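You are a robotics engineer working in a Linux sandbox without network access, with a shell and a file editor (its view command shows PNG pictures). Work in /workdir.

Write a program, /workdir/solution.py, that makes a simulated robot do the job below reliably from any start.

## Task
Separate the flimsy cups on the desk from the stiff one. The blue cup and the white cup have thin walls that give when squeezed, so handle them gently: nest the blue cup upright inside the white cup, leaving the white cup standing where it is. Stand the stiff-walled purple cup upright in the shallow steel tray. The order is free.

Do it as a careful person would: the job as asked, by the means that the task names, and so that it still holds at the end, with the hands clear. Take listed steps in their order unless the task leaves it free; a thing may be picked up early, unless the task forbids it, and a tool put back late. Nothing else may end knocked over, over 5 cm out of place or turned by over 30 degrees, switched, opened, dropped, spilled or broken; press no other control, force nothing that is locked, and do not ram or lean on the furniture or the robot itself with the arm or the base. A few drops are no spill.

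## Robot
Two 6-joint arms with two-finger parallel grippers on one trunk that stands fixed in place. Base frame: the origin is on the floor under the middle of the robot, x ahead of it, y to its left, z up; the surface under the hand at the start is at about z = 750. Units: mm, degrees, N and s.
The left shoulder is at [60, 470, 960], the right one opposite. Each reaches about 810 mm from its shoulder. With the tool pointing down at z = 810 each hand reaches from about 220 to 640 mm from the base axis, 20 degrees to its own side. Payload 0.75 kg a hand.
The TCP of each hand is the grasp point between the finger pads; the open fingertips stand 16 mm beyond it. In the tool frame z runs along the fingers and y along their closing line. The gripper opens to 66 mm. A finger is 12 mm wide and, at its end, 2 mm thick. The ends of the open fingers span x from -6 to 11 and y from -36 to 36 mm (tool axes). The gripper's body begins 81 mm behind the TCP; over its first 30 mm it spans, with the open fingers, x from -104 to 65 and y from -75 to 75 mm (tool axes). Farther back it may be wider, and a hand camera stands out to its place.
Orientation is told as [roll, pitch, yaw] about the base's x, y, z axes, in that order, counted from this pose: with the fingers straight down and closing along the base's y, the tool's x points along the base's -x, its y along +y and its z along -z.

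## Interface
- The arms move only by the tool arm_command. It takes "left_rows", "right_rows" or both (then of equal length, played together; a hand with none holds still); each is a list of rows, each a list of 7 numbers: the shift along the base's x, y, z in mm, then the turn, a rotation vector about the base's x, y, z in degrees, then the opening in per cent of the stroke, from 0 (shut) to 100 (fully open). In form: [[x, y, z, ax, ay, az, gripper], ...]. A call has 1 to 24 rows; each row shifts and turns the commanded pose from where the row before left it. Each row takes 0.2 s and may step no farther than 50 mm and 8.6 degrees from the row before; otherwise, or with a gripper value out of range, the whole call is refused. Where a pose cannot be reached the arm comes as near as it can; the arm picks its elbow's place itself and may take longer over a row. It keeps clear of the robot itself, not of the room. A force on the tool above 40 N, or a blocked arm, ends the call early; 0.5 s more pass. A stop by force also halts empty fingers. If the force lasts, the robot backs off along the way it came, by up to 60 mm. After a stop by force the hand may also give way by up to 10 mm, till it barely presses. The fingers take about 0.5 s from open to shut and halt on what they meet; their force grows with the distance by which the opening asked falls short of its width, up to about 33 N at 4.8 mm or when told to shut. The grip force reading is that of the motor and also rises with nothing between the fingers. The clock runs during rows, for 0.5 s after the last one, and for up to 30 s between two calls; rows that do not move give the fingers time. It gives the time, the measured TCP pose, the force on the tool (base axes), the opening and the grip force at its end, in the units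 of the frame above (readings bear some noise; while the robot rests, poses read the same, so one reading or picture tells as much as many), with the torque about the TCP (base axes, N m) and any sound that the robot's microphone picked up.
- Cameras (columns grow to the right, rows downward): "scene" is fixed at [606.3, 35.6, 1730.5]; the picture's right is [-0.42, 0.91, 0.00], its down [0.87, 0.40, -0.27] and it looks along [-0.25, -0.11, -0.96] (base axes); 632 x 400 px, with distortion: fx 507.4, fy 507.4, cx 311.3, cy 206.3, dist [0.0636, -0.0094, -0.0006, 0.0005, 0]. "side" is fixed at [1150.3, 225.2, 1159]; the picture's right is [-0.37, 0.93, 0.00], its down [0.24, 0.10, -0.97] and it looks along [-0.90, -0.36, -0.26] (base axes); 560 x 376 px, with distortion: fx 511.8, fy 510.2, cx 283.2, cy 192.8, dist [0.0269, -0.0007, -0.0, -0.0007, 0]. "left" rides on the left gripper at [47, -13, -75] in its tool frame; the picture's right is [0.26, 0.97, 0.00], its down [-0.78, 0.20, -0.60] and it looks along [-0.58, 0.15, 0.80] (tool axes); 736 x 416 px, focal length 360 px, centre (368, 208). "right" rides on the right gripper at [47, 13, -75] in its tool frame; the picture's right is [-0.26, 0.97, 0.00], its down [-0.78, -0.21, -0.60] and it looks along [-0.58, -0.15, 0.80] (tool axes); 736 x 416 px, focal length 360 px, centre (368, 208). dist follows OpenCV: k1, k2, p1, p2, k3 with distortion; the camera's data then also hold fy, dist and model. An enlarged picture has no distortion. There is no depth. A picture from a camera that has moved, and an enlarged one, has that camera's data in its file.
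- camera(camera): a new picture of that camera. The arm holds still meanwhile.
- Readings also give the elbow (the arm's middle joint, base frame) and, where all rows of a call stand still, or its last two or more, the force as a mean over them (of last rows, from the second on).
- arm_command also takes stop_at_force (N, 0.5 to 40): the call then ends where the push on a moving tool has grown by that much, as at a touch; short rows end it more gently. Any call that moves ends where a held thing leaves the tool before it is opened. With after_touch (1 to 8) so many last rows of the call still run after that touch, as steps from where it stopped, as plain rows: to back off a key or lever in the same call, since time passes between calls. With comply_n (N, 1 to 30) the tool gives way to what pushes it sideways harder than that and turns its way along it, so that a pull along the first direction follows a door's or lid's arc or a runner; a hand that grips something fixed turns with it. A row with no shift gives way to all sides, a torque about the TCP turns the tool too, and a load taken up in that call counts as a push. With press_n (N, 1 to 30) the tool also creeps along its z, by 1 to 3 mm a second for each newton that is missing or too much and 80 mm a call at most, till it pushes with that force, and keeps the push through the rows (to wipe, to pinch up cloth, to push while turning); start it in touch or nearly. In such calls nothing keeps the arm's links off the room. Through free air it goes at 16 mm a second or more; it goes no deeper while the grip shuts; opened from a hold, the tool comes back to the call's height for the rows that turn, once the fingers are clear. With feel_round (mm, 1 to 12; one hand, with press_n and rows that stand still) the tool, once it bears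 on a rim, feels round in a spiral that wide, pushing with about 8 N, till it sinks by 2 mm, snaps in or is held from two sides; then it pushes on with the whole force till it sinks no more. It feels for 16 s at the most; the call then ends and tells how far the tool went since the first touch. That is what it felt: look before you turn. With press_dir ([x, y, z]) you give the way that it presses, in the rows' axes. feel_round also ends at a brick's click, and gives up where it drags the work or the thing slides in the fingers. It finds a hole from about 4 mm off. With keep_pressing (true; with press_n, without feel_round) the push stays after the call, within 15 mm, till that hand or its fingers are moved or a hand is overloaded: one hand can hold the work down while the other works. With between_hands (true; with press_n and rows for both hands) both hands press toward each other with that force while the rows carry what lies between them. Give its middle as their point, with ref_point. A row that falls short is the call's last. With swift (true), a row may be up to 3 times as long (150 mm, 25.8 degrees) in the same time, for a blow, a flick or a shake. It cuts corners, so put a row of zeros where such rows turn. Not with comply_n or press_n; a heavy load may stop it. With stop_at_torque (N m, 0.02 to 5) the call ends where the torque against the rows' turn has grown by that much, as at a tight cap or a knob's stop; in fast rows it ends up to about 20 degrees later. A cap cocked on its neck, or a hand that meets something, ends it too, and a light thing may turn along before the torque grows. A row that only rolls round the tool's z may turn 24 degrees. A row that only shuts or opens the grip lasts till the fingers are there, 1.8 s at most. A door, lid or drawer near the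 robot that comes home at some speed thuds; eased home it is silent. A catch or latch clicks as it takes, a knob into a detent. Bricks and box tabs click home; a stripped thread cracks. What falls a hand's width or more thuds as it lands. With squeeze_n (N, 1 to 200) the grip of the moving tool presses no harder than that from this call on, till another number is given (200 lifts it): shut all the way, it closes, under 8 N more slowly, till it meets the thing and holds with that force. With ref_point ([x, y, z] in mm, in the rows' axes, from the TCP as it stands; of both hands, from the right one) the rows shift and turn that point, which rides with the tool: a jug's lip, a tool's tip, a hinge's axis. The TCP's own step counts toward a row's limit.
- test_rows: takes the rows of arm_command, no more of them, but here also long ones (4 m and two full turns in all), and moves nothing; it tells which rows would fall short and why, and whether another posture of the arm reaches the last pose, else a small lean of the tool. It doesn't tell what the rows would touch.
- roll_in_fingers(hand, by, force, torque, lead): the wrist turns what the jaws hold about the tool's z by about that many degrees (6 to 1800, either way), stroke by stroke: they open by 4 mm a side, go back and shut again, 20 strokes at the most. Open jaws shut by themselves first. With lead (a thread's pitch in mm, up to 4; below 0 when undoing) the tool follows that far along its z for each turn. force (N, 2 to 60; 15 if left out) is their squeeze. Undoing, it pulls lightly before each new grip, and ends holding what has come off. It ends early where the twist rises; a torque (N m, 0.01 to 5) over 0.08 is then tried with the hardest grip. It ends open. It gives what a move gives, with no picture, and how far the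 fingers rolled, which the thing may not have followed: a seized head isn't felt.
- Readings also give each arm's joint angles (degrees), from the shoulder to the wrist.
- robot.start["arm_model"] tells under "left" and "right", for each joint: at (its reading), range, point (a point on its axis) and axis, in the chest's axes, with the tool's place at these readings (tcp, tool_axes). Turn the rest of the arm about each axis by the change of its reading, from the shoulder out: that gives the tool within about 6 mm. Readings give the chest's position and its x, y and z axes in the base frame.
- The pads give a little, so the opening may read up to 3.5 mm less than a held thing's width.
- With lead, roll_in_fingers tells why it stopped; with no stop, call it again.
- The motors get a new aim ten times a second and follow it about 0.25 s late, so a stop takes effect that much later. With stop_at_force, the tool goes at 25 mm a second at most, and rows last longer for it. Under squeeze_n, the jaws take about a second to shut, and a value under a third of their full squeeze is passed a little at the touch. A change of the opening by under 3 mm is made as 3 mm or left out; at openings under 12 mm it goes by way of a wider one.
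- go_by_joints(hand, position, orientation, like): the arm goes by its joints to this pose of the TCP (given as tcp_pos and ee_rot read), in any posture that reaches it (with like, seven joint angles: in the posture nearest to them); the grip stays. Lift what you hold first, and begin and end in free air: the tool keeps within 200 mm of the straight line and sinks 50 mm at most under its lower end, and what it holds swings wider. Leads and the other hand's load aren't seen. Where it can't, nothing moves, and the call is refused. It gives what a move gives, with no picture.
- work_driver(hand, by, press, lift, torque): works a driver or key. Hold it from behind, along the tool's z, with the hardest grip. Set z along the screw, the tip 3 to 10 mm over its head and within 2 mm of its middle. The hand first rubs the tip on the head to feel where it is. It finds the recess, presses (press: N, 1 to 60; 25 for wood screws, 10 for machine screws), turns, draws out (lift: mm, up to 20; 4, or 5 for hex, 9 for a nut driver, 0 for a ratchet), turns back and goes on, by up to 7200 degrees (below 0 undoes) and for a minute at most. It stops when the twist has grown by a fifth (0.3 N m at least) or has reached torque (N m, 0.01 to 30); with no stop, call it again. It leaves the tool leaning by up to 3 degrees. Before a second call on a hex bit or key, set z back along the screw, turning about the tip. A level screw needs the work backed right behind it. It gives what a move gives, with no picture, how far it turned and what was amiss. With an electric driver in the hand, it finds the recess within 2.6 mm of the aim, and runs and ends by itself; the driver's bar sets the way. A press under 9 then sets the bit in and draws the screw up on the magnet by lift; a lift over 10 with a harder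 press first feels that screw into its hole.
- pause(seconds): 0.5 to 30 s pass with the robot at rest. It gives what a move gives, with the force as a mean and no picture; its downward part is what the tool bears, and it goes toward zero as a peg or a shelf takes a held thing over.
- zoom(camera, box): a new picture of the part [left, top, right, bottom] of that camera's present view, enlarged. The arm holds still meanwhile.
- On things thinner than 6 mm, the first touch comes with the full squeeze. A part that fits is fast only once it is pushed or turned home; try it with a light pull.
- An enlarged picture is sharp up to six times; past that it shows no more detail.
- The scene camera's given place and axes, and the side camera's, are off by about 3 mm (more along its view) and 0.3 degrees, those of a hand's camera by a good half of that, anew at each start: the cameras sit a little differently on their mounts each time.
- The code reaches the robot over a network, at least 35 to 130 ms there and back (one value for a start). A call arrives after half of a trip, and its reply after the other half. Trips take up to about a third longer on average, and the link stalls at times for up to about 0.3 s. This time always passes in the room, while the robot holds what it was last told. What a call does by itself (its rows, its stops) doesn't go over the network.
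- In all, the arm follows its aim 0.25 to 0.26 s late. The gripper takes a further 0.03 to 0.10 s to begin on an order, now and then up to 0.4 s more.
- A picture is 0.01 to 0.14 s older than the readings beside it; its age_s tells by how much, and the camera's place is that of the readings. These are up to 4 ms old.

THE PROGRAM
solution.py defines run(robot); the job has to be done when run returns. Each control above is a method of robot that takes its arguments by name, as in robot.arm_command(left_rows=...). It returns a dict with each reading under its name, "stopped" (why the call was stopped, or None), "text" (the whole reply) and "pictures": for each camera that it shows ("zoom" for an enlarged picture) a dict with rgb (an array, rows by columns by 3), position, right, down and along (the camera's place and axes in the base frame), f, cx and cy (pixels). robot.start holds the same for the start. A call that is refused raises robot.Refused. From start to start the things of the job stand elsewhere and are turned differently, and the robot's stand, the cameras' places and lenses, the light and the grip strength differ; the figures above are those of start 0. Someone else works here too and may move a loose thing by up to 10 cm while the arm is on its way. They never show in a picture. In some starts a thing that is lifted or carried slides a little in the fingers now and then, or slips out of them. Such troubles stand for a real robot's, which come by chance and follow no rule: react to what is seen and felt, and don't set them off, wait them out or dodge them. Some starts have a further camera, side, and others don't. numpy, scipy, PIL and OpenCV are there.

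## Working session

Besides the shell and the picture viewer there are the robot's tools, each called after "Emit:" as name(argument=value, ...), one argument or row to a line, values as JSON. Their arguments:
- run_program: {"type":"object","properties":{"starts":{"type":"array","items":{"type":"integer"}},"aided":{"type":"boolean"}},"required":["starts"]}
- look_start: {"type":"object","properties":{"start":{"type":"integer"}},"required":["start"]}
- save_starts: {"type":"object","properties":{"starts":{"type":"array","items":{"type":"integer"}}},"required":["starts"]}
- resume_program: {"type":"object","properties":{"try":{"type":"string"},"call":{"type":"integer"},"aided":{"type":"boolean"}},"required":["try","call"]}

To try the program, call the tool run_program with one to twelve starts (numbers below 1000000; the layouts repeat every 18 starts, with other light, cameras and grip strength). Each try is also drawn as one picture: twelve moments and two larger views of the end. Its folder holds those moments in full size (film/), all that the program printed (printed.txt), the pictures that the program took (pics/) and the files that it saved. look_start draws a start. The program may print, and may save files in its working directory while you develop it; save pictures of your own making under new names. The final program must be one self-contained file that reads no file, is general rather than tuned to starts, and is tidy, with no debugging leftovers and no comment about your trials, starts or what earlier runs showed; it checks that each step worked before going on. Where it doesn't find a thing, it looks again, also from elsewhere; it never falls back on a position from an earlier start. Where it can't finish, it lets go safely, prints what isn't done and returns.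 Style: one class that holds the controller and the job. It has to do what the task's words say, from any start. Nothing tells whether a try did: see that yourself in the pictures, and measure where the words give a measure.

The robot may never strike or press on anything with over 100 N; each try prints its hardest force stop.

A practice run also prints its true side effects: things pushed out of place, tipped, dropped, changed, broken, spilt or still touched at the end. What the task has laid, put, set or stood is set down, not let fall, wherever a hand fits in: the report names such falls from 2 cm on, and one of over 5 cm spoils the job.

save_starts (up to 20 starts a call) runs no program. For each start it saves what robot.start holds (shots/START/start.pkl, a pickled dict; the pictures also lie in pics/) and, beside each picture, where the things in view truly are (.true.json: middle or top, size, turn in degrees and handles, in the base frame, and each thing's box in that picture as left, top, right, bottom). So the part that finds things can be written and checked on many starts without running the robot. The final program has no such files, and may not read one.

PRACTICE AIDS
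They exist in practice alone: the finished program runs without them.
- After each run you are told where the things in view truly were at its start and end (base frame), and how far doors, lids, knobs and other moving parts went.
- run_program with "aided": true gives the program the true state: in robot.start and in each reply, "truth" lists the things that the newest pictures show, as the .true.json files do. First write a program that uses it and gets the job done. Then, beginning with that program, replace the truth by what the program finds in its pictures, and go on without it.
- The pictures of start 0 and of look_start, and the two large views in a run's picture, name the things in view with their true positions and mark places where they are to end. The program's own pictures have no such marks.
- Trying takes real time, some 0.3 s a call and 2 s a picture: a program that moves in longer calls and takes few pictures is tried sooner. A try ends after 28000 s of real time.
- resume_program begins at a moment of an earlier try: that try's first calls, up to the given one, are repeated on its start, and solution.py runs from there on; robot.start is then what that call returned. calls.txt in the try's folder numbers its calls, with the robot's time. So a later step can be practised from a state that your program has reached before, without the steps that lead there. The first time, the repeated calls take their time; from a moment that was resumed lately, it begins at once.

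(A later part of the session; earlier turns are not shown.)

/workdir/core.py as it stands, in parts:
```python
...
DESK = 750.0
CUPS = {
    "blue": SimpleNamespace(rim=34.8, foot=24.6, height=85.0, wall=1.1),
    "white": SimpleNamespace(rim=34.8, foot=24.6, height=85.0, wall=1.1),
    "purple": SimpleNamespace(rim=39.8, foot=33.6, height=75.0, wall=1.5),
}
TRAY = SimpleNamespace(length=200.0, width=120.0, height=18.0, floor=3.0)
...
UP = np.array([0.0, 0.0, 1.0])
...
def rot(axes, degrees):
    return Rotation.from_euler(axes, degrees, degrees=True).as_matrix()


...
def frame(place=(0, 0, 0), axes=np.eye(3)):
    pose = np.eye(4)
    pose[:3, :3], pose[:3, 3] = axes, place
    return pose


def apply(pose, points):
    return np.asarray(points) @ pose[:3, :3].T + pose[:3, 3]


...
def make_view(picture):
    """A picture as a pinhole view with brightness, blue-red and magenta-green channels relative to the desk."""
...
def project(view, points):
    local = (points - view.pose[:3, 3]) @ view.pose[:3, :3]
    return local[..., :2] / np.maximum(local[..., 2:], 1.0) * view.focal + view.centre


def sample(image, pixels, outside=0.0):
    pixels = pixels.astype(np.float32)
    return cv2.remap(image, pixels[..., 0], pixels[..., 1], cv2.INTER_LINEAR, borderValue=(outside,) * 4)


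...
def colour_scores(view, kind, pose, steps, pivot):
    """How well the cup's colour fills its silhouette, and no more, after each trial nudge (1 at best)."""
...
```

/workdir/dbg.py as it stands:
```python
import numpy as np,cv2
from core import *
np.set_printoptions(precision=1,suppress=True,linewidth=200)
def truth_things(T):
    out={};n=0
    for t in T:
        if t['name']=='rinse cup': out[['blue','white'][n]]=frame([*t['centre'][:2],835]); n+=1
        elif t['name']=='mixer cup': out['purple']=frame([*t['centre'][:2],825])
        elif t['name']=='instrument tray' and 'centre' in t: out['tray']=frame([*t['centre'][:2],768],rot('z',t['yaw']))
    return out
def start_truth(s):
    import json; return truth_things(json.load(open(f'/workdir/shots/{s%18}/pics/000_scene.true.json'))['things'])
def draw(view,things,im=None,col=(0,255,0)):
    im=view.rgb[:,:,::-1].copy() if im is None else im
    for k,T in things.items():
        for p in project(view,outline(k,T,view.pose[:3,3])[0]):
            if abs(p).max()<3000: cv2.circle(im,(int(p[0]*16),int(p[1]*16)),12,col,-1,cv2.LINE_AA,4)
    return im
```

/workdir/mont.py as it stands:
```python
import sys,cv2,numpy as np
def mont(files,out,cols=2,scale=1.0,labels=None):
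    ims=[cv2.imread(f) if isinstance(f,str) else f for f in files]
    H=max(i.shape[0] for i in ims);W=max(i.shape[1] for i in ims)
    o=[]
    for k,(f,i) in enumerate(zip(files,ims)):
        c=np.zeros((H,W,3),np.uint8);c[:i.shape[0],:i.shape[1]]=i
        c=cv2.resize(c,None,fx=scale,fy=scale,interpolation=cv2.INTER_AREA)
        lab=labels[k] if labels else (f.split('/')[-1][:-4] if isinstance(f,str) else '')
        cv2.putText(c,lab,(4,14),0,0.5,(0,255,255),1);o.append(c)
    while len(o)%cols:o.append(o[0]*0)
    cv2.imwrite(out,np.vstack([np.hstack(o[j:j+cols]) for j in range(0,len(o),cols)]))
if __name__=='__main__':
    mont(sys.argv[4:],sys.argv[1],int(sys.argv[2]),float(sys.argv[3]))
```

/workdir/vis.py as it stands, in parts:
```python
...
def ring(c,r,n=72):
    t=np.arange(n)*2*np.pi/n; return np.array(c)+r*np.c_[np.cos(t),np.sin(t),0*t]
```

```bash
cd /workdir && cat > sv.py <<'EOF'
from core import *
WORK = ((200.0, 850.0), (-560.0, 560.0))

def peaks(scores, places, count, apart):
    """Indices of the best scores whose places lie apart."""
    scores, chosen = scores.copy(), []
    for _ in range(count):
        chosen.append(int(scores.argmax()))
        scores[np.linalg.norm(places - places[chosen[-1]], axis=1) < apart] = -np.inf
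    return chosen

def cup_guesses(view, kind):
    steps = np.array([[x, y, 0, 0, 0, 0] for x in np.arange(*WORK[0], 6) for y in np.arange(*WORK[1], 6)])
    pose = frame((DESK + CUPS[kind].height) * UP)
    scores = colour_scores(view, kind, pose, steps, np.zeros(3))
    return [(scores[i],frame(steps[i, :3]) @ pose) for i in peaks(scores, steps, 3, 50)]

def tray_guesses(view):
    cell = 2.5
    grid = np.dstack([*np.mgrid[-240:240, -240:240] * cell, np.zeros((480, 480))])
    half = round((TRAY.length / 2 - 3) / cell), round((TRAY.width / 2 - 3) / cell)
    found = []
    for angle in range(0, 180, 4):
        pose = frame([np.mean(WORK[0]), 0, DESK + TRAY.height], rot("z", angle))
        light = sample(view.channels, project(view, apply(pose, grid)))[..., 0]
        dx, dy = np.square(np.gradient(np.log(light + 0.1)))
        lengthwise = (dy - dx) / (dx + dy + 0.04 ** 2)
        sides, ends = cv2.blur(lengthwise, (3, 2 * half[0] - 10)), cv2.blur(-lengthwise, (2 * half[1] - 10, 3))
        rim = np.array([np.roll(sides, s * half[1], 1) for s in (-1, 1)] + [np.roll(ends, s * half[0], 0) for s in (-1, 1)])
        score = (rim.mean(0) + rim.min(0)) / 2 * (cv2.blur(light, half[::-1]) > 0.3)
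        best = np.unravel_index(score.argmax(), score.shape)
        found.append((score[best], pose @ frame(grid[best])))
    sc=np.array([f[0] for f in found])
    return [found[i] for i in peaks(sc, np.array([f[1][:3,3] for f in found]), 3, 50)]
EOF
cat > t1.py <<'EOF'
from sv import *
from dbg import *
import pickle,time,json,sys
for s in range(int(sys.argv[1]),int(sys.argv[2])):
    st=pickle.load(open(f'shots/{s}/start.pkl','rb')); v=make_view(st['pictures']['scene']); TH=start_truth(s)
    line=f'{s:2d} '; t=time.time()
    for k in ('blue','white','purple','tray'):
        g=tray_guesses(v) if k=='tray' else cup_guesses(v,k)
        e=np.linalg.norm(g[0][1][:2,3]-TH[k][:2,3]) if k in TH else -1
        line+=f'| {k} {g[0][0]:.2f} {g[1][0]:.2f} e{e:4.0f} '
    print(line,round(time.time()-t,1))
EOF
python3 t1.py 0 29 > /tmp/a.txt & python3 t1.py 29 58 > /tmp/b.txt; wait; cat /tmp/a.txt /tmp/b.txt
```

```text
 0 | blue 0.64 0.26 e   6 | white 0.52 0.40 e  27 | purple 0.73 0.28 e  12 | tray 0.68 0.26 e  10  1.6
 1 | blue 0.58 0.25 e   2 | white 0.49 0.47 e 113 | purple 0.58 0.44 e  29 | tray 0.30 0.28 e 279  1.4
 2 | blue 0.60 0.24 e   2 | white 0.47 0.44 e 267 | purple 0.65 0.25 e  14 | tray 0.67 0.22 e   6  1.5
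 3 | blue 0.78 0.28 e  12 | white 0.57 0.40 e   5 | purple 0.72 0.31 e  13 | tray 0.57 0.25 e   8  1.6
 4 | blue 0.70 0.27 e   1 | white 0.53 0.35 e  25 | purple 0.66 0.33 e  18 | tray 0.59 0.22 e   6  1.5
 5 | blue 0.55 0.27 e  17 | white 0.47 0.37 e  24 | purple 0.50 0.29 e   6 | tray 0.57 0.46 e 413  1.4
 6 | blue 0.61 0.26 e   5 | white 0.56 0.29 e   1 | purple 0.58 0.26 e   7 | tray 0.58 0.44 e 464  1.6
 7 | blue 0.59 0.24 e  11 | white 0.54 0.43 e   4 | purple 0.56 0.27 e   5 | tray 0.67 0.60 e 465  1.5
 8 | blue 0.67 0.24 e   3 | white 0.48 0.36 e  23 | purple 0.60 0.33 e   3 | tray 0.53 0.34 e   4  1.4
 9 | blue 0.59 0.22 e   7 | white 0.53 0.44 e   4 | purple 0.53 0.23 e   5 | tray 0.67 0.51 e 494  1.6
10 | blue 0.53 0.30 e  22 | white 0.51 0.51 e 142 | purple 0.64 0.27 e   1 | tray 0.66 0.53 e 552  1.4
11 | blue 0.60 0.21 e   4 | white 0.31 0.27 e  16 | purple 0.71 0.21 e   5 | tray 0.51 0.24 e   8  1.5
12 | blue 0.75 0.21 e   5 | white 0.59 0.35 e  14 | purple 0.59 0.20 e   1 | tray 0.47 0.27 e   8  1.5
13 | blue 0.77 0.29 e   8 | white 0.51 0.43 e  10 | purple 0.66 0.29 e   6 | tray 0.66 0.28 e  12  1.5
14 | blue 0.50 0.23 e   5 | white 0.44 0.42 e 123 | purple 0.49 0.33 e  22 | tray 0.47 0.40 e  10  1.5
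15 | blue 0.60 0.34 e   2 | white 0.61 0.29 e   2 | purple 0.53 0.27 e   4 | tray 0.61 0.40 e   7  1.5
16 | blue 0.75 0.21 e   1 | white 0.46 0.40 e 273 | purple 0.74 0.22 e  10 | tray 0.66 0.23 e   5  1.5
17 | blue 0.62 0.33 e  11 | white 0.50 0.42 e  32 | purple 0.55 0.36 e   6 | tray 0.59 0.48 e 399  1.3
18 | blue 0.56 0.28 e   2 | white 0.50 0.41 e  20 | purple 0.68 0.25 e  13 | tray 0.64 0.23 e   9  1.4
19 | blue 0.58 0.29 e   2 | white 0.58 0.50 e 100 | purple 0.60 0.27 e   1 | tray 0.57 0.36 e   2  1.1
20 | blue 0.80 0.21 e   5 | white 0.71 0.39 e   7 | purple 0.64 0.22 e   4 | tray 0.54 0.51 e 471  1.2
21 | blue 0.78 0.23 e   2 | white 0.48 0.25 e 275 | purple 0.70 0.21 e   9 | tray 0.59 0.30 e   3  1.2
22 | blue 0.85 0.29 e   5 | white 0.61 0.46 e   3 | purple 0.84 0.28 e   3 | tray 0.69 0.37 e   5  1.2
23 | blue 0.76 0.23 e   4 | white 0.53 0.35 e   6 | purple 0.56 0.27 e   6 | tray 0.39 0.31 e  11  1.2
24 | blue 0.59 0.25 e  11 | white 0.56 0.29 e   9 | purple 0.68 0.29 e  11 | tray 0.56 0.30 e  11  1.1
25 | blue 0.65 0.37 e   8 | white 0.54 0.36 e  28 | purple 0.60 0.35 e   7 | tray 0.65 0.58 e 471  1.3
26 | blue 0.65 0.26 e   9 | white 0.51 0.43 e 286 | purple 0.65 0.27 e  14 | tray 0.62 0.25 e  10  1.3
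27 | blue 0.77 0.21 e  10 | white 0.73 0.33 e   8 | purple 0.67 0.22 e  10 | tray 0.61 0.37 e  13  1.3
28 | blue 0.71 0.24 e   5 | white 0.72 0.43 e  10 | purple 0.68 0.24 e   1 | tray 0.67 0.33 e  10  1.4
29 | blue 0.56 0.27 e   5 | white 0.55 0.44 e   7 | purple 0.54 0.27 e   9 | tray 0.51 0.35 e   6  1.6
30 | blue 0.76 0.22 e   5 | white 0.55 0.30 e   9 | purple 0.61 0.24 e   7 | tray 0.50 0.30 e   5  1.4
31 | blue 0.81 0.24 e   1 | white 0.41 0.40 e 242 | purple 0.69 0.28 e   4 | tray 0.62 0.30 e   2  1.5
32 | blue 0.71 0.33 e   2 | white 0.48 0.40 e 309 | purple 0.76 0.33 e   3 | tray 0.75 0.35 e   7  1.6
33 | blue 0.64 0.25 e   2 | white 0.49 0.31 e  26 | purple 0.57 0.26 e   4 | tray 0.53 0.36 e   5  1.5
34 | blue 0.64 0.22 e   8 | white 0.46 0.36 e  35 | purple 0.62 0.36 e  31 | tray 0.67 0.29 e   6  1.5
35 | blue 0.68 0.21 e   3 | white 0.41 0.37 e  26 | purple 0.69 0.23 e   9 | tray 0.71 0.26 e   2  1.5
36 | blue 0.58 0.23 e   5 | white 0.44 0.38 e  27 | purple 0.78 0.22 e   7 | tray 0.67 0.20 e  11  1.5
37 | blue 0.72 0.27 e   4 | white 0.62 0.47 e   3 | purple 0.67 0.33 e   7 | tray 0.63 0.42 e   6  1.5
38 | blue 0.54 0.30 e  15 | white 0.51 0.39 e  24 | purple 0.63 0.30 e   6 | tray 0.59 0.41 e  13  1.5
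39 | blue 0.66 0.31 e   6 | white 0.53 0.47 e  22 | purple 0.63 0.34 e  20 | tray 0.64 0.28 e   6  1.4
40 | blue 0.69 0.21 e  10 | white 0.49 0.43 e  19 | purple 0.60 0.24 e   4 | tray 0.66 0.64 e   6  1.3
41 | blue 0.55 0.24 e   4 | white 0.45 0.39 e  36 | purple 0.45 0.27 e   3 | tray 0.67 0.63 e   5  1.6
42 | blue 0.58 0.28 e   5 | white 0.57 0.38 e  18 | purple 0.60 0.29 e   7 | tray 0.64 0.55 e 462  1.5
43 | blue 0.80 0.23 e   2 | white 0.52 0.30 e  12 | purple 0.64 0.23 e   5 | tray 0.57 0.53 e 462  1.5
44 | blue 0.73 0.25 e   3 | white 0.47 0.43 e 280 | purple 0.75 0.26 e   6 | tray 0.68 0.20 e   2  1.6
45 | blue 0.59 0.22 e   4 | white 0.52 0.37 e  31 | purple 0.55 0.22 e  10 | tray 0.61 0.59 e 491  1.6
46 | blue 0.63 0.21 e   4 | white 0.53 0.30 e  16 | purple 0.74 0.21 e   9 | tray 0.66 0.30 e   4  1.6
47 | blue 0.51 0.22 e   2 | white 0.61 0.36 e   3 | purple 0.65 0.22 e   4 | tray 0.61 0.52 e 483  1.5
48 | blue 0.66 0.22 e  10 | white 0.55 0.28 e   4 | purple 0.54 0.26 e   5 | tray 0.60 0.48 e 382  1.3
49 | blue 0.73 0.25 e   8 | white 0.51 0.43 e 387 | purple 0.69 0.22 e   9 | tray 0.62 0.22 e  13  1.4
50 | blue 0.63 0.23 e   4 | white 0.50 0.39 e  10 | purple 0.76 0.25 e   6 | tray 0.73 0.22 e  10  1.2
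51 | blue 0.54 0.30 e  12 | white 0.55 0.36 e  13 | purple 0.60 0.30 e  10 | tray 0.59 0.42 e   8  1.4
52 | blue 0.79 0.23 e   5 | white 0.49 0.38 e  17 | purple 0.66 0.23 e   5 | tray 0.55 0.50 e 539  1.4
53 | blue 0.61 0.26 e   9 | white 0.47 0.38 e  30 | purple 0.55 0.30 e   6 | tray 0.63 0.26 e 409  1.2
54 | blue 0.71 0.23 e   6 | white 0.48 0.36 e   8 | purple 0.66 0.27 e   2 | tray 0.56 0.30 e   3  1.3
55 | blue 0.75 0.31 e   4 | white 0.69 0.39 e   3 | purple 0.68 0.28 e   7 | tray 0.53 0.51 e   6  1.2
56 | blue 0.60 0.27 e  15 | white 0.56 0.35 e   3 | purple 0.59 0.30 e   4 | tray 0.61 0.45 e 479  1.3
57 | blue 0.71 0.31 e   2 | white 0.57 0.31 e  18 | purple 0.65 0.36 e  13 | tray 0.34 0.32 e 338  1.0
```

```bash
cd /workdir && cat > t2.py <<'EOF'
from sv import *
from dbg import *
from mont import mont
import pickle,time,json,sys
ims=[]
for s in map(int,sys.argv[1:]):
    st=pickle.load(open(f'shots/{s}/start.pkl','rb')); v=make_view(st['pictures']['scene'])
    ims+= [draw(v,{'tray':tray_guesses(v)[0][1]}), (np.dstack([v.masks[k] for k in ('blue','white','purple')])*127+127).astype(np.uint8)]
mont(ims,'/tmp/m.png',4,0.7)
EOF
python3 t2.py 5 7 11 21 31 49 53 57
```

```text
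(no output)
```

View /tmp/m.png

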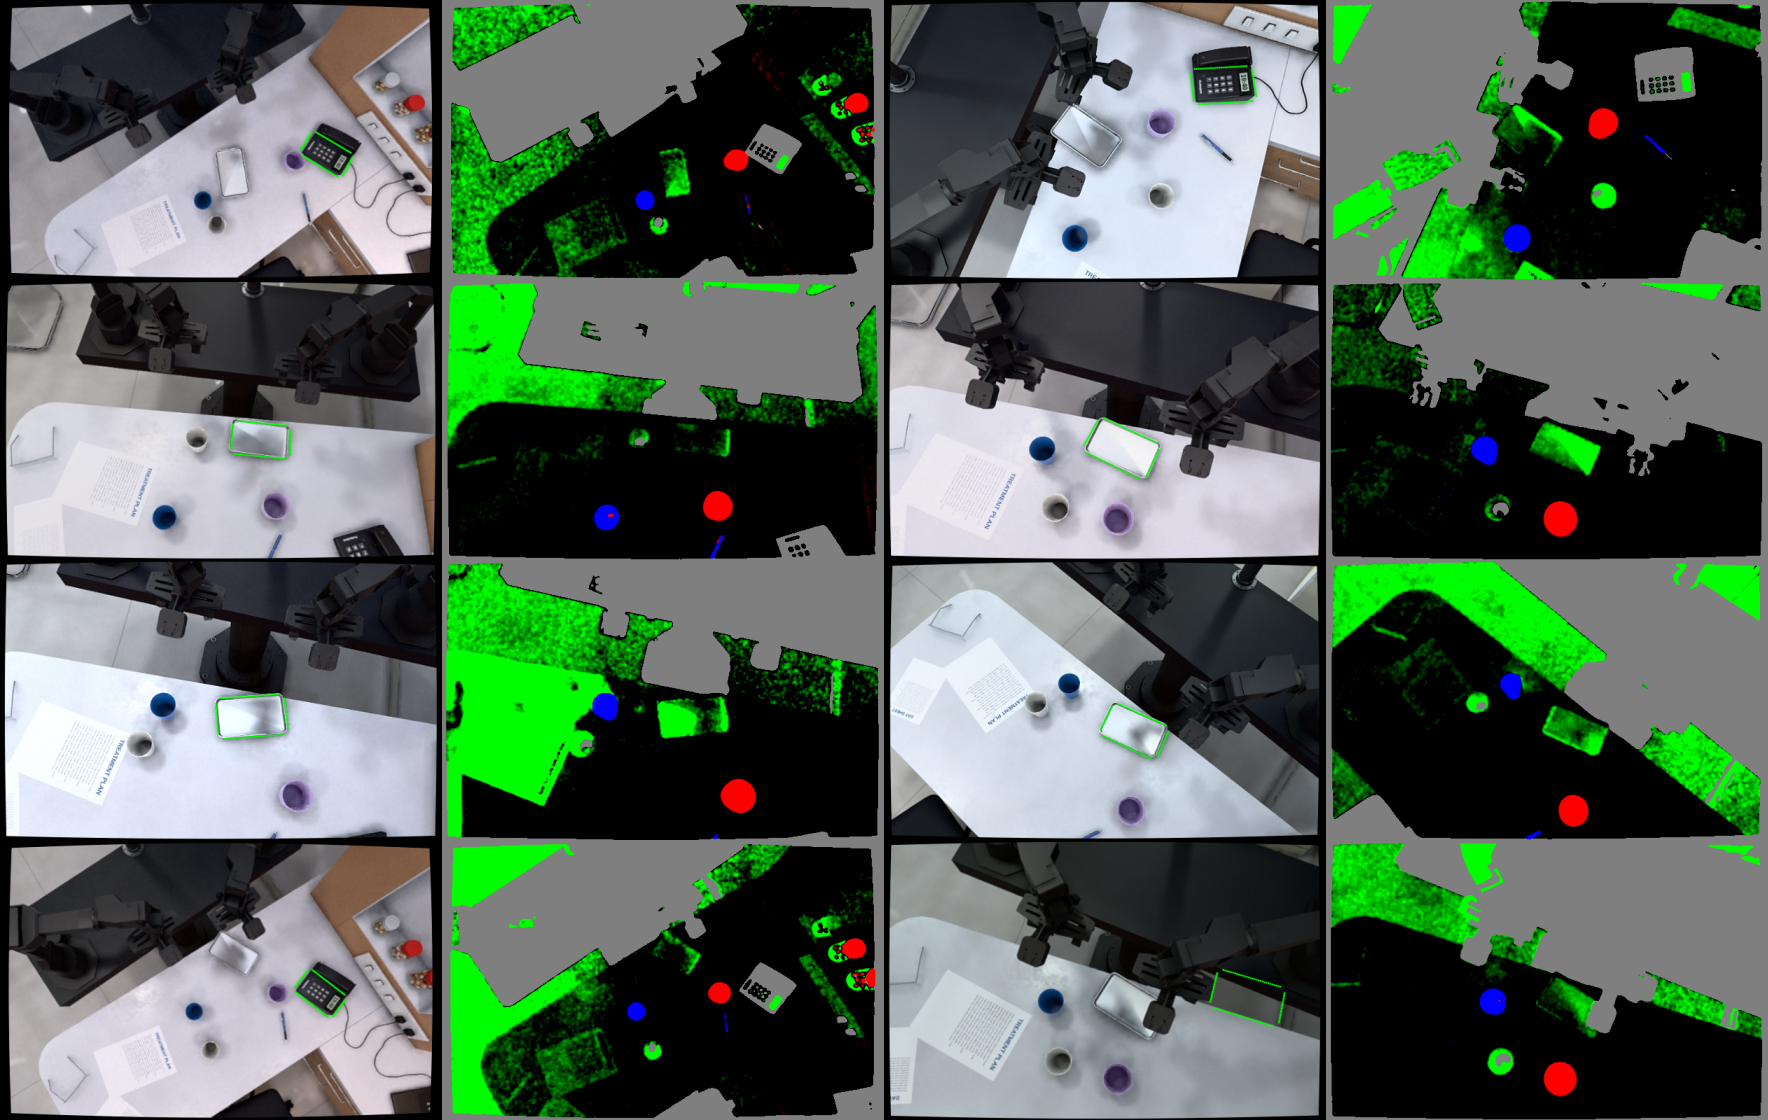

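```bash
cd /workdir
python3 -c "
import pickle,numpy as np
from dbg import *
st=pickle.load(open('shots/0/start.pkl','rb'))
print(st.keys()); 
for h in ('left','right'):
    m=st['arm_model'][h]
    print(h,[ (j['range']) for j in (m['joints'] if 'joints' in m else m)])
print({k:v for k,v in st['pictures']['scene'].items() if k!='rgb'})
for s in range(18):
    T=start_truth(s); st=pickle.load(open(f'shots/{s}/start.pkl','rb'))
    print(s,{k:T[k][:2,3].astype(int).tolist() for k in T}, st['left_tcp_pos'],st['right_tcp_pos'],st['chest position'])
"; cat runs/006_start10/calls.txt | tail -5; cat runs/006_start10/log.txt | cut -c1-330 | head -40
```

```text
dict_keys(['stopped', 'text', 'time', 'left_tcp_pos', 'left_ee_rot', 'left_ft_force', 'left_moment', 'left_opening', 'left_grasp_force', 'left_joint angles', 'left_elbow', 'right_tcp_pos', 'right_ee_rot', 'right_ft_force', 'right_moment', 'right_opening', 'right_grasp_force', 'right_joint angles', 'right_elbow', 'chest position', 'chest axes', 'pictures', 'arm_model'])
82 95.2 s zoom
83 96.7 s arm_command
84 96.8 s zoom
85 98.7 s arm_command
86 104.2 s arm_command
lean 30
look [ 6.6 -2.9  3.7 -0.2  2.5 -1.6] {'blue': 113.0} {'blue': 0.9495798319327731}
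look [ 5.4 -3.8  3.4  0.2  2.4 -1.6] {'blue': 92.79036491612594} {'blue': 0.835949233478612}
right settle [-0.9  0.  -1.4] [ 1.8 -0.6 -0.5] [ 1.8 -0.5 -0.1] [0.3 0.  0.5] rot [ 0.  -0.1 -0.5] q [25. 36. 78. -4. 38. 24.]
right settle [-0.9  0.6  2.8] [-0.6  0.9  0.2] rot [-0.2 -0.3  0.6] q [26. 39. 80. -5. 33. 24.]
down 21.4 25.9 0.0 [([599.0, -180.0, 793.0], 0, -79.0), ([611.0, -73.0, 793.0], 0, 109.0), ([571.0, 81.0, 788.0], 0, 33.0)] []
shut 24.9 3.8 7.4 [([596.0, -183.0, 793.0], 1, -72.0), ([611.0, -73.0, 793.0], 0, 109.0), ([571.0, 81.0, 788.0], 0, 33.0)] []
shut inhand [-1.9 -1.8  3.5 -0.1 -1.5  2.8] [2.6 0.4 0.3 0.3 0.4 4.5] {'blue': 58.1223561167717} {'blue': 0.8072549460662736} H [-0.6 33.2  3.2] world [ 596.3 -182.2  795.7] 1.5
lift30 26.9 3.8 7.1 [([593.0, -185.0, 817.0], 0, -72.0), ([611.0, -73.0, 793.0], 0, 109.0), ([571.0, 81.0, 788.0], 0, 33.0)] []
lift inhand [ 0.1 -0.4 -0.4  0.5 -0.  -0.1] [2.5 0.5 0.3 0.3 0.4 4.6] {'blue': 50.48351196448008} {'blue': 0.7211930280640011} H [-0.7 32.7  3.3] world [ 593.  -183.8  819.6] 0.6
lifted 29.6 3.8 3.4 [([603.0, -185.0, 901.0], 3, -71.0), ([611.0, -73.0, 793.0], 0, 109.0), ([571.0, 81.0, 788.0], 0, 33.0)] []
lifted inhand [-0.3  0.  -0.1 -1.2 -1.7  0.3] [2.5 0.5 0.3 0.3 0.5 4.6] {'blue': 48.517816074192524} {'blue': 0.7825454205514923} H [ 0.4 32.8  3.9] world [ 598.  -182.7  904.1] 3.0
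right settle [-0.6 -0.6  2.7] [-0.6  0.5  0.4] rot [ 0.2 -0.3 -0. ] q [33. 57. 24. -2. 73. 24.]
over 33.7 2.4 6.6 [([618.0, -75.0, 895.0], 1, -63.0), ([611.0, -73.0, 793.0], 0, 109.0), ([571.0, 81.0, 788.0], 0, 33.0)] []
over inhand [ 0.2  0.  -2.5  1.5  0.  -0.4] [2.5 0.7 0.3 0.3 0.6 4.6] {'blue': 42.542268715798855} {'blue': 0.6974142412426042} H [ 0.8 32.3  5.5] world [611.  -71.4 898.3] 1.7
right settle [ 0.7 -1.2  0. ] rot [0.1 0.3 0.1] q [33. 57. 26. -3. 72. 24.]
z85 35.2 2.4 7.0 [([618.0, -78.0, 881.0], 0, -62.0), ([611.0, -73.0, 793.0], 0, 109.0), ([571.0, 81.0, 788.0], 0, 33.0)] []
right settle [2.8 1.4 7.3] [-1.3  2.2 -5.8] [-1.9 -0.4 -7. ] [1.  0.6 2.1] [ 1.2 -0.6  3.1] rot [ 0.3 -0.3 -0.3] q [33. 56. 33. -3. 65. 25.]
z60 41.6 2.4 5.3 [([622.0, -76.0, 862.0], 6, -63.0), ([622.0, -75.0, 793.0], 0, 106.0), ([571.0, 81.0, 788.0], 0, 33.0)] []
right settle [ 2.2 -0.5  6.6] [-0.5  0.4 -1.4] [-1.9 -0.4 -4.1] [-2.   1.5 -1.8] [0.4 0.7 2. ] rot [ 0.  -0.  -0.1] q [33. 56. 38. -4. 61. 25.]
z35 47.3 2.4 5.4 [([619.0, -74.0, 836.0], 6, -63.0), ([622.0, -74.0, 793.0], 1, 112.0), ([571.0, 81.0, 788.0], 0, 33.0)] []
right settle [ 5.7 -1.4 10.3] [ 1.1 -2.8  2.5] [ 1.4 -1.3 -0.2] [ 0.2 -1.4 -1.1] [ 0.4 -0.  -0.9] rot [-0.1 -0.   0. ] q [33. 57. 41. -4. 57. 25.]
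z12 53.6 3.1 6.4 [([616.0, -75.0, 823.0], 7, -59.0), ([619.0, -73.0, 795.0], 6, 119.0), ([571.0, 81.0, 788.0], 0, 33.0)] []
low inhand [-1.  -3.   1.1  4.2 -0.3  2.2] [2.4 0.9 1.  0.7 1.5 4.6] {'blue': 10.540262375026941} {'blue': 0.1727911864758515} H [ 1.9 29.2  1. ] world [609.4 -74.  813.9] 4.1
open 55.8 16.1 0.0 [([620.0, -74.0, 824.0], 4, -60.0), ([621.0, -72.0, 794.0], 4, 119.0), ([571.0, 81.0, 788.0], 0, 33.0)] []
clear 57.8 16.1 0.1 [([620.0, -71.0, 825.0], 0, -61.0), ([621.0, -71.0, 793.0], 0, 118.0), ([571.0, 81.0, 788.0], 0, 33.0)] []
STOP stopped in row 3 (right hand): the force on the tool passed its limit at 40 N (the readings are from after the stop); the commanded pose is now the measured one
lean 20
look [ 1.3  5.1  2.1 -4.4  1.4  1.7] {'purple': 116.84641836583614} {'purple': 0.9819026753431609}
look [ 2.1  5.5  2.6 -4.4  1.2  1.6] {'purple': 104.15993926177423} {'purple': 0.9299994576944127}
left settle [-0.8 -0.2 -3.2] [ 0.6 -0.1 -1.9] [ 1.2 -0.7 -2.2] [-0.2  0.5 -0. ] rot [-0.   0.   0.4] q [-33.  47.  58.  -3.  53. -18.]
left settle [-0.8 -2.   4.7] [-1.8  1.4 -3.4] [-1.2 -2.1 -1.1] [-0.1 -0.4 -1. ] rot [ 0.  -0.1 -0.2] q [-33.  50.  59.  -3.  49. -18.]
down 75.6 25.9 0.0 [([621.0, -71.0, 826.0], 0, -60.0), ([621.0, -71.0, 793.0], 0, 119.0), ([571.0, 81.0, 788.0], 0, 33.0)] ['stops so far: 1, the hardest at 40 N']
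shut 78.6 3.1 20.2 [([621.0, -71.0, 826.0], 0, -60.0), ([621.0, -71.0, 793.0], 0, 119.0), ([565.0, 85.0, 788.0], 1, 22.0)] ['stops so far: 1, the hardest at 40 N']
shut inhand [-1.5  3.6  2.5  0.4 -1.1 -3.9] [2.7 1.  0.4 0.3 0.7 4.2] {'purple': 37.0} {'purple': 0.8222222222222222} H [  0.6 -37.2  -3.8] world [567.4  85.5 789.8] 1.0
lift30 81.0 2.4 18.2 [([621.0, -71.0, 826.0], 0, -60.0), ([621.0, -71.0, 793.0], 0, 119.0), ([564.0, 88.0, 814.0], 1, 19.0)] ['stops so far: 1, the hardest at 40 N']
lift inhand [-0.7 -0.2 -2.1 -0.1 -1.5 -0.8] [2.5 1.1 0.4 0.3 0.7 4.3] {'purple': 43.32361404349407} {'purple': 0.9627469787443126} H [  2.9 -37.2  -2.1] world [565.4  85.8 815.6] 1.7
lifted 82.7 2.4 17.6 [([621.0, -71.0, 826.0], 0, -60.0), ([621.0, -71.0, 793.0], 0, 119.0), ([565.0, 89.0, 829.0], 1, 19.0)] ['stops so far: 1, the hardest at 40 N']
lifted inhand [-0.  -0.3  1.3 -0.1  0.1  0.2] [2.5 1.2 0.4 0.3 0.7 4.3] {'purple': 43.35811231161158} {'purple': 0.9635136069247017} H [  2.3 -37.7  -3.2] world [565.5  84.9 832.2] 1.5
left settle [1.3 3.  4.3] [ 0.1 -2.   7.4] [-0.8 -0.7  1.1] rot [ 0.2  0.1 -0.1] q [-51.  42.  63.  -2.  53. -23.]Traceback (most recent call last):
  File "<string>", line 8, in <module>
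    print(h,[ (j['range']) for j in (m['joints'] if 'joints' in m else m)])
               ~^^^^^^^^^
TypeError: string indices must be integers, not 'str'
```

```bash
cd /workdir && python3 -c "
import pickle,numpy as np
from dbg import *
st=pickle.load(open('shots/0/start.pkl','rb'))
print(st['arm_model']['left'])
print({k:v for k,v in st['pictures']['scene'].items() if k!='rgb'})
for s in range(18):
    T=start_truth(s); st=pickle.load(open(f'shots/{s}/start.pkl','rb'))
    print(s,{k:T[k][:2,3].astype(int).tolist() for k in T}, np.round(st['left_tcp_pos']),np.round(st['right_tcp_pos']),st['chest position'])
"
```

```text
{'at': [60.35, 16.13, 0.0, 66.9, 0.0, 97.72, 60.31], 'range': [[-175.0, 175.0], [-104.0, 70.0], [0.0, 0.0], [2.0, 178.0], [-175.0, 175.0], [-105.0, 126.0], [-175.0, 175.0]], 'point': [[60.0, 470.0, -48.0], [60.0, 470.0, 0.0], [60.0, 470.0, 0.0], [129.5, 347.9, 271.7], [227.7, 175.3, 295.9], [276.8, 89.1, 308.1], [276.2, 90.3, 203.4]], 'axis': [[0.0, 0.0, -1.0], [0.8691, 0.4947, 0.0], [0.0, 0.0, 0.0], [0.8691, 0.4947, 0.0], [-0.491, 0.8626, -0.1214], [0.8691, 0.4947, 0.0], [0.0064, -0.0112, 0.9999]], 'slides': [False, False, False, False, False, False, False], 'tcp': [275.6, 91.3, 108.4], 'tool_axes': [[-1.0, 0.0, 0.0056], [0.0, 0.9999, 0.0112], [-0.0056, 0.0112, -0.9999]]}
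{'position': array([ 606.3,   35.6, 1730.5]), 'right': array([-0.4,  0.9,  0. ]), 'down': array([ 0.9,  0.4, -0.3]), 'along': array([-0.2, -0.1, -1. ]), 'f': 507.4, 'cx': 311.3, 'cy': 206.3, 'fy': 507.4, 'dist': array([ 0.1, -0. , -0. ,  0. ,  0. ]), 'model': 'radial', 'age_s': 0.05}
0 {'blue': [615, -190], 'white': [660, -66], 'purple': [506, 150], 'tray': [377, -67]} [ 276.   91. 1068.] [ 363. -206. 1020.] [-0.1, 0.2, 960.1]
1 {'blue': [487, -184], 'white': [503, -33], 'purple': [549, 83], 'tray': [358, 65]} [ 262.  125. 1104.] [ 325. -141. 1047.] [0.1, -0.0, 959.9]
2 {'blue': [477, -280], 'white': [566, -113], 'purple': [552, 179], 'tray': [382, 37]} [ 270.  107. 1088.] [ 348. -233. 1062.] [0.0, 0.0, 960.1]
3 {'blue': [446, -144], 'white': [580, -59], 'purple': [559, 100], 'tray': [357, 59]} [ 340.  101. 1020.] [ 310. -172. 1100.] [-0.1, 0.0, 960.0]
4 {'blue': [469, -115], 'white': [631, 109], 'purple': [526, 254], 'tray': [427, 76]} [ 369.  199. 1020.] [ 342.  -92. 1020.] [-0.1, 0.0, 960.0]
5 {'blue': [609, -150], 'white': [716, -148], 'purple': [655, 247], 'tray': [572, 7]} [ 326.  138. 1022.] [ 308. -175. 1098.] [0.2, 0.0, 960.0]
6 {'blue': [673, -156], 'white': [519, -176], 'purple': [514, 263], 'tray': [357, 90]} [ 317.  159. 1093.] [ 330. -716. 1076.] [-0.1, -0.1, 960.1]
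7 {'blue': [445, -240], 'white': [626, -52], 'purple': [561, 153], 'tray': [361, 49]} [ 338.  104. 1020.] [ 328. -132. 1021.] [-0.0, -0.0, 960.2]
8 {'blue': [451, -209], 'white': [675, -163], 'purple': [561, 223], 'tray': [512, 79]} [ 322.  148. 1021.] [ 314. -164. 1085.] [0.1, 0.1, 960.0]
9 {'blue': [560, 18], 'white': [576, 162], 'purple': [412, 391], 'tray': [351, 142]} [ 300.  292. 1151.] [ 396. -608. 1009.] [-0.0, -0.1, 960.0]
10 {'blue': [599, -180], 'white': [611, -73], 'purple': [571, 81], 'tray': [413, -37]} [ 340.  101. 1020.] [ 359. -215. 1021.] [0.2, -0.1, 960.0]
11 {'blue': [684, -175], 'white': [431, -122], 'purple': [606, 145], 'tray': [380, 82]} [ 323.  145. 1052.] [ 315. -163. 1105.] [-0.0, 0.1, 960.2]
12 {'blue': [628, -115], 'white': [671, 122], 'purple': [621, 321], 'tray': [433, 270]} [ 312.  278. 1133.] [ 379. -643. 1008.] [0.0, 0.0, 960.0]
13 {'blue': [500, -169], 'white': [616, -199], 'purple': [645, 230], 'tray': [452, 71]} [ 316.  162. 1068.] [ 326. -138. 1022.] [-0.0, -0.1, 960.1]
14 {'blue': [628, -171], 'white': [521, -154], 'purple': [411, 229], 'tray': [383, -8]} [ 274.   98. 1090.] [ 303. -184. 1128.] [0.0, -0.1, 960.1]
15 {'blue': [616, -134], 'white': [608, -30], 'purple': [598, 145], 'tray': [422, 87]} [ 306.  178. 1092.] [ 334. -708. 1010.] [-0.0, -0.1, 959.8]
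16 {'blue': [435, -236], 'white': [651, -112], 'purple': [574, 147], 'tray': [380, -66]} [ 342.   90. 1020.] [ 312. -170. 1110.] [0.1, -0.1, 959.9]
17 {'blue': [497, -181], 'white': [657, -216], 'purple': [629, 135], 'tray': [386, 93]} [ 275.   93. 1059.] [ 324. -144. 1022.] [0.2, 0.1, 960.0]
```

View /workdir/runs/006_start10/film.png

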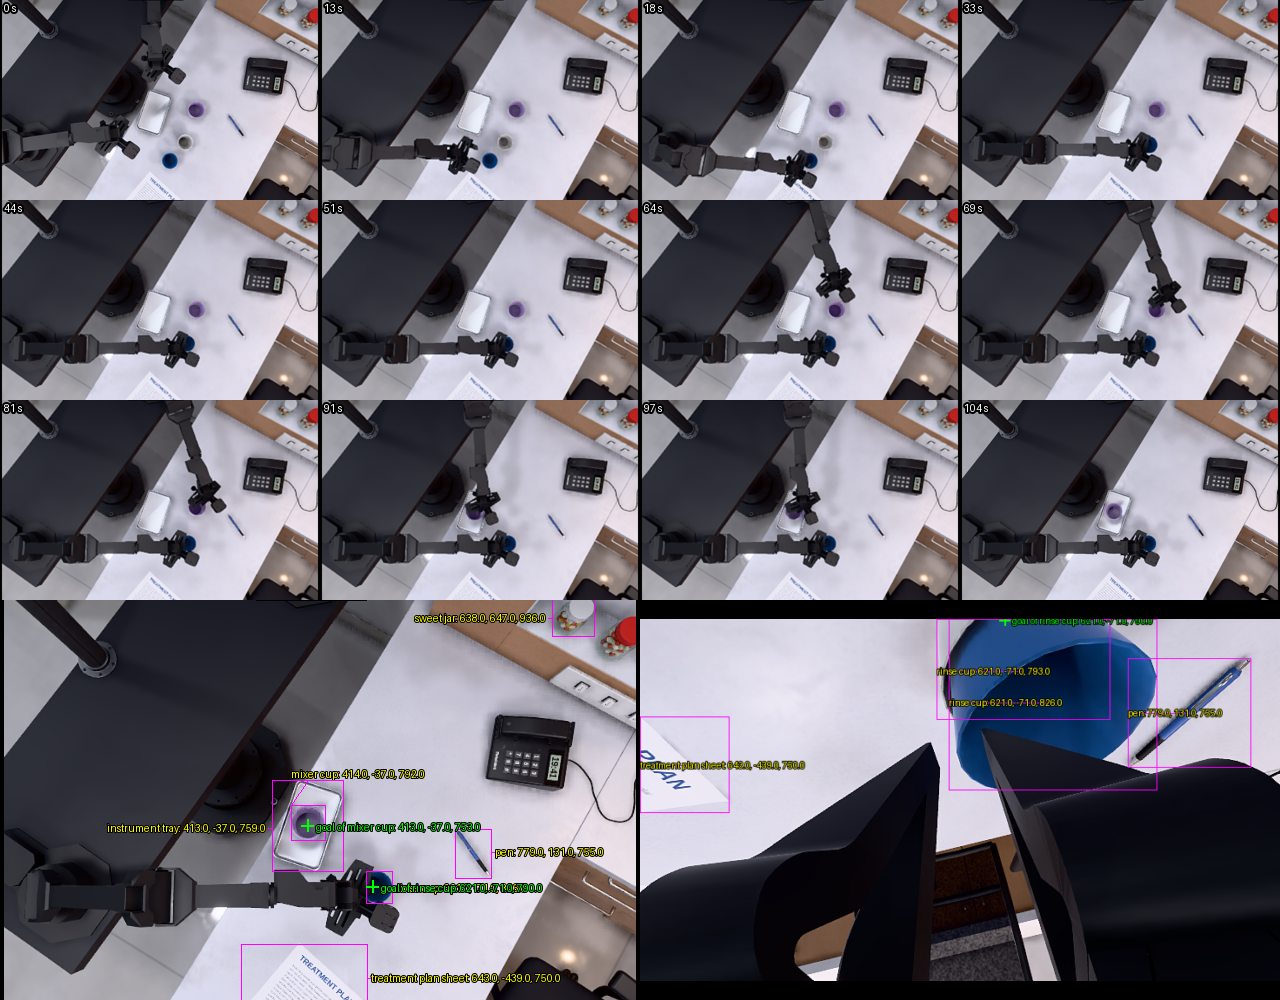

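```bash
cd /workdir && python3 - <<'EOF'
import re
s=open('sv.py').read()
a=s.index('def cup_guesses'); b=s.index('def tray_guesses')
s=s[:a]+'''def ring(count):
    angles = np.linspace(0, 2 * np.pi, count, endpoint=False)
    return np.c_[np.cos(angles), np.sin(angles), 0 * angles]

def cup_guesses(view, kind):
    cup = CUPS[kind]
    places = np.array([[x, y, DESK + cup.height] for x in np.arange(*WORK[0], 5) for y in np.arange(*WORK[1], 5)])
    cue = view.masks[kind]/2 if kind != "white" else np.where(np.maximum(view.masks["blue"], view.masks["purple"]) > 0, 0, np.minimum(1 - view.channels[..., 0], 0.5))
    inner, wall, outer = (sample(cue, project(view, places[:, None] + k * cup.rim * ring(16))) for k in (0.3, 0.75, 1.25))
    scores = (inner.mean(1) + wall.mean(1)) / 2 - (outer.mean(1) + np.quantile(outer, 0.8, axis=1)) / 2
    return [(scores[i], frame(places[i])) for i in peaks(scores, places, 3, 50)]

'''+s[b:]
s=s.replace("(cv2.blur(light, half[::-1]) > 0.3)","np.clip(cv2.blur(np.float32(light > 0.35), (2 * half[1] - 8, 2 * half[0] - 8)) * 1.5, 0, 1)")
open('sv.py','w').write(s)
EOF
python3 t1.py 0 29 > /tmp/a.txt & python3 t1.py 29 58 > /tmp/b.txt; wait; cat /tmp/a.txt /tmp/b.txt
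```

```text
 0 | blue 1.00 0.27 e   5 | white 0.23 0.19 e  15 | purple 1.00 0.47 e   6 | tray 0.68 0.26 e  10  1.0
 1 | blue 0.98 0.25 e   9 | white 0.20 0.19 e   4 | purple 1.00 0.23 e   5 | tray 0.30 0.28 e 279  0.9
 2 | blue 0.88 0.35 e   5 | white 0.26 0.20 e   5 | purple 1.00 0.40 e   2 | tray 0.67 0.22 e   6  0.9
 3 | blue 1.00 0.26 e   8 | white 0.27 0.19 e   5 | purple 1.00 0.32 e  10 | tray 0.57 0.25 e   8  0.9
 4 | blue 1.00 0.43 e   8 | white 0.23 0.23 e 660 | purple 1.00 0.47 e   1 | tray 0.59 0.21 e   6  0.9
 5 | blue 1.00 0.32 e   6 | white 0.25 0.15 e  10 | purple 0.75 0.36 e   2 | tray 0.46 0.24 e   7  0.9
 6 | blue 0.93 0.43 e   5 | white 0.24 0.19 e   7 | purple 0.56 0.44 e  12 | tray 0.44 0.33 e   6  0.9
 7 | blue 1.00 0.42 e   7 | white 0.32 0.17 e  17 | purple 0.94 0.43 e   8 | tray 0.60 0.42 e   8  0.9
 8 | blue 1.00 0.36 e   6 | white 0.27 0.21 e   6 | purple 1.00 0.45 e   2 | tray 0.53 0.34 e   4  0.9
 9 | blue 1.00 0.32 e   2 | white 0.26 0.18 e  12 | purple 0.72 0.28 e   9 | tray 0.51 0.29 e   3  1.0
10 | blue 1.00 0.37 e   1 | white 0.35 0.28 e 246 | purple 1.00 0.36 e   4 | tray 0.53 0.27 e   2  0.9
11 | blue 0.98 0.25 e   1 | white 0.27 0.16 e   3 | purple 1.00 0.24 e   1 | tray 0.51 0.22 e   8  0.9
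12 | blue 1.00 0.35 e   9 | white 0.22 0.15 e  12 | purple 0.91 0.33 e   1 | tray 0.47 0.27 e   8  0.9
13 | blue 1.00 0.25 e  13 | white 0.25 0.21 e   4 | purple 1.00 0.47 e  10 | tray 0.66 0.27 e  12  0.9
14 | blue 0.95 0.29 e   5 | white 0.22 0.19 e  12 | purple 0.63 0.32 e  30 | tray 0.47 0.40 e  10  0.9
15 | blue 0.90 0.34 e   6 | white 0.27 0.16 e   6 | purple 0.49 0.42 e   3 | tray 0.61 0.40 e   7  0.9
16 | blue 0.91 0.36 e   5 | white 0.28 0.20 e   3 | purple 1.00 0.21 e   7 | tray 0.66 0.23 e   5  1.0
17 | blue 1.00 0.37 e   5 | white 0.28 0.15 e   4 | purple 0.91 0.47 e  11 | tray 0.50 0.48 e  11  0.9
18 | blue 1.00 0.38 e   7 | white 0.20 0.16 e  15 | purple 1.00 0.38 e   1 | tray 0.64 0.23 e   9  0.9
19 | blue 1.00 0.38 e   4 | white 0.23 0.20 e   4 | purple 1.00 0.47 e   4 | tray 0.57 0.31 e   2  0.9
20 | blue 0.98 0.31 e   3 | white 0.27 0.18 e  14 | purple 0.74 0.30 e   2 | tray 0.51 0.22 e  14  0.9
21 | blue 0.98 0.31 e   6 | white 0.27 0.21 e   9 | purple 1.00 0.27 e   5 | tray 0.59 0.28 e   3  0.9
22 | blue 0.96 0.47 e   5 | white 0.26 0.20 e  11 | purple 1.00 0.47 e   1 | tray 0.69 0.35 e   5  0.9
23 | blue 1.00 0.26 e   1 | white 0.26 0.19 e   9 | purple 0.45 0.22 e   7 | tray 0.39 0.31 e  11  0.9
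24 | blue 0.91 0.36 e   7 | white 0.27 0.16 e   7 | purple 0.39 0.38 e 286 | tray 0.56 0.21 e  11  0.9
25 | blue 1.00 0.47 e   5 | white 0.27 0.22 e  14 | purple 0.84 0.48 e   2 | tray 0.58 0.33 e   8  0.8
26 | blue 0.92 0.27 e  10 | white 0.27 0.23 e   6 | purple 1.00 0.22 e   7 | tray 0.62 0.25 e  10  0.9
27 | blue 1.00 0.28 e   9 | white 0.26 0.18 e  18 | purple 0.80 0.29 e  14 | tray 0.61 0.23 e  13  0.9
28 | blue 1.00 0.41 e  10 | white 0.28 0.21 e  14 | purple 0.99 0.42 e  10 | tray 0.67 0.33 e  10  0.9
29 | blue 0.98 0.44 e   5 | white 0.26 0.20 e   8 | purple 0.85 0.47 e   5 | tray 0.51 0.32 e   6  1.0
30 | blue 1.00 0.39 e   6 | white 0.22 0.17 e   5 | purple 0.40 0.36 e   6 | tray 0.50 0.27 e   5  0.9
31 | blue 0.99 0.18 e   4 | white 0.27 0.23 e   6 | purple 1.00 0.44 e   5 | tray 0.62 0.29 e   2  0.9
32 | blue 1.00 0.19 e   3 | white 0.35 0.33 e   6 | purple 0.93 0.47 e   6 | tray 0.75 0.35 e   7  0.9
33 | blue 1.00 0.27 e   1 | white 0.22 0.16 e   7 | purple 0.63 0.41 e   6 | tray 0.53 0.32 e   5  1.0
34 | blue 0.99 0.30 e  12 | white 0.24 0.20 e   8 | purple 1.00 0.33 e   7 | tray 0.67 0.29 e   6  0.9
35 | blue 0.93 0.30 e   3 | white 0.26 0.16 e   3 | purple 1.00 0.17 e   4 | tray 0.71 0.26 e   2  0.9
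36 | blue 0.91 0.29 e   7 | white 0.28 0.24 e 551 | purple 1.00 0.25 e   4 | tray 0.67 0.18 e  11  0.9
37 | blue 0.96 0.37 e   4 | white 0.24 0.17 e  14 | purple 1.00 0.32 e   9 | tray 0.63 0.36 e   6  0.9
38 | blue 0.95 0.40 e  15 | white 0.26 0.23 e  13 | purple 1.00 0.47 e   6 | tray 0.59 0.34 e  13  0.9
39 | blue 1.00 0.44 e   4 | white 0.23 0.20 e  12 | purple 1.00 0.47 e   4 | tray 0.64 0.26 e   6  0.9
40 | blue 1.00 0.35 e  10 | white 0.28 0.16 e  15 | purple 0.98 0.30 e   9 | tray 0.66 0.31 e   6  0.9
41 | blue 1.00 0.27 e   1 | white 0.36 0.24 e 267 | purple 0.59 0.24 e   9 | tray 0.67 0.33 e   5  0.9
42 | blue 1.00 0.46 e   5 | white 0.29 0.17 e  17 | purple 0.65 0.48 e   9 | tray 0.55 0.53 e 658  0.9
43 | blue 1.00 0.26 e   5 | white 0.29 0.25 e  10 | purple 0.94 0.30 e   5 | tray 0.53 0.29 e   6  1.0
44 | blue 0.88 0.39 e   6 | white 0.27 0.22 e   2 | purple 1.00 0.22 e   3 | tray 0.68 0.20 e   2  0.9
45 | blue 1.00 0.28 e   5 | white 0.22 0.16 e   9 | purple 0.65 0.27 e   4 | tray 0.59 0.50 e   4  0.9
46 | blue 1.00 0.24 e   1 | white 0.21 0.16 e   9 | purple 1.00 0.20 e   6 | tray 0.66 0.30 e   4  0.9
47 | blue 1.00 0.32 e   1 | white 0.26 0.16 e  16 | purple 1.00 0.25 e   6 | tray 0.52 0.33 e  10  0.9
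48 | blue 0.99 0.27 e   5 | white 0.26 0.15 e  13 | purple 0.77 0.44 e   6 | tray 0.48 0.28 e   5  0.9
49 | blue 0.94 0.29 e  10 | white 0.28 0.21 e   7 | purple 1.00 0.22 e   5 | tray 0.62 0.22 e  13  1.0
50 | blue 1.00 0.26 e   7 | white 0.29 0.26 e  10 | purple 0.98 0.38 e  13 | tray 0.73 0.22 e  10  1.0
51 | blue 0.88 0.47 e   9 | white 0.24 0.15 e   7 | purple 0.53 0.42 e   5 | tray 0.59 0.42 e   8  0.9
52 | blue 1.00 0.34 e   8 | white 0.28 0.18 e  10 | purple 1.00 0.31 e   7 | tray 0.50 0.28 e   2  0.9
53 | blue 1.00 0.36 e   2 | white 0.27 0.16 e   6 | purple 0.99 0.47 e   1 | tray 0.42 0.26 e   3  0.9
54 | blue 1.00 0.28 e   5 | white 0.24 0.15 e  20 | purple 0.77 0.31 e   6 | tray 0.56 0.23 e   3  0.9
55 | blue 1.00 0.45 e   2 | white 0.27 0.23 e  14 | purple 0.99 0.43 e   8 | tray 0.53 0.24 e   6  0.9
56 | blue 1.00 0.25 e   2 | white 0.31 0.16 e  13 | purple 0.68 0.40 e   4 | tray 0.45 0.25 e  20  1.0
57 | blue 1.00 0.29 e   1 | white 0.23 0.22 e  16 | purple 1.00 0.47 e   6 | tray 0.34 0.32 e 338  0.9
```

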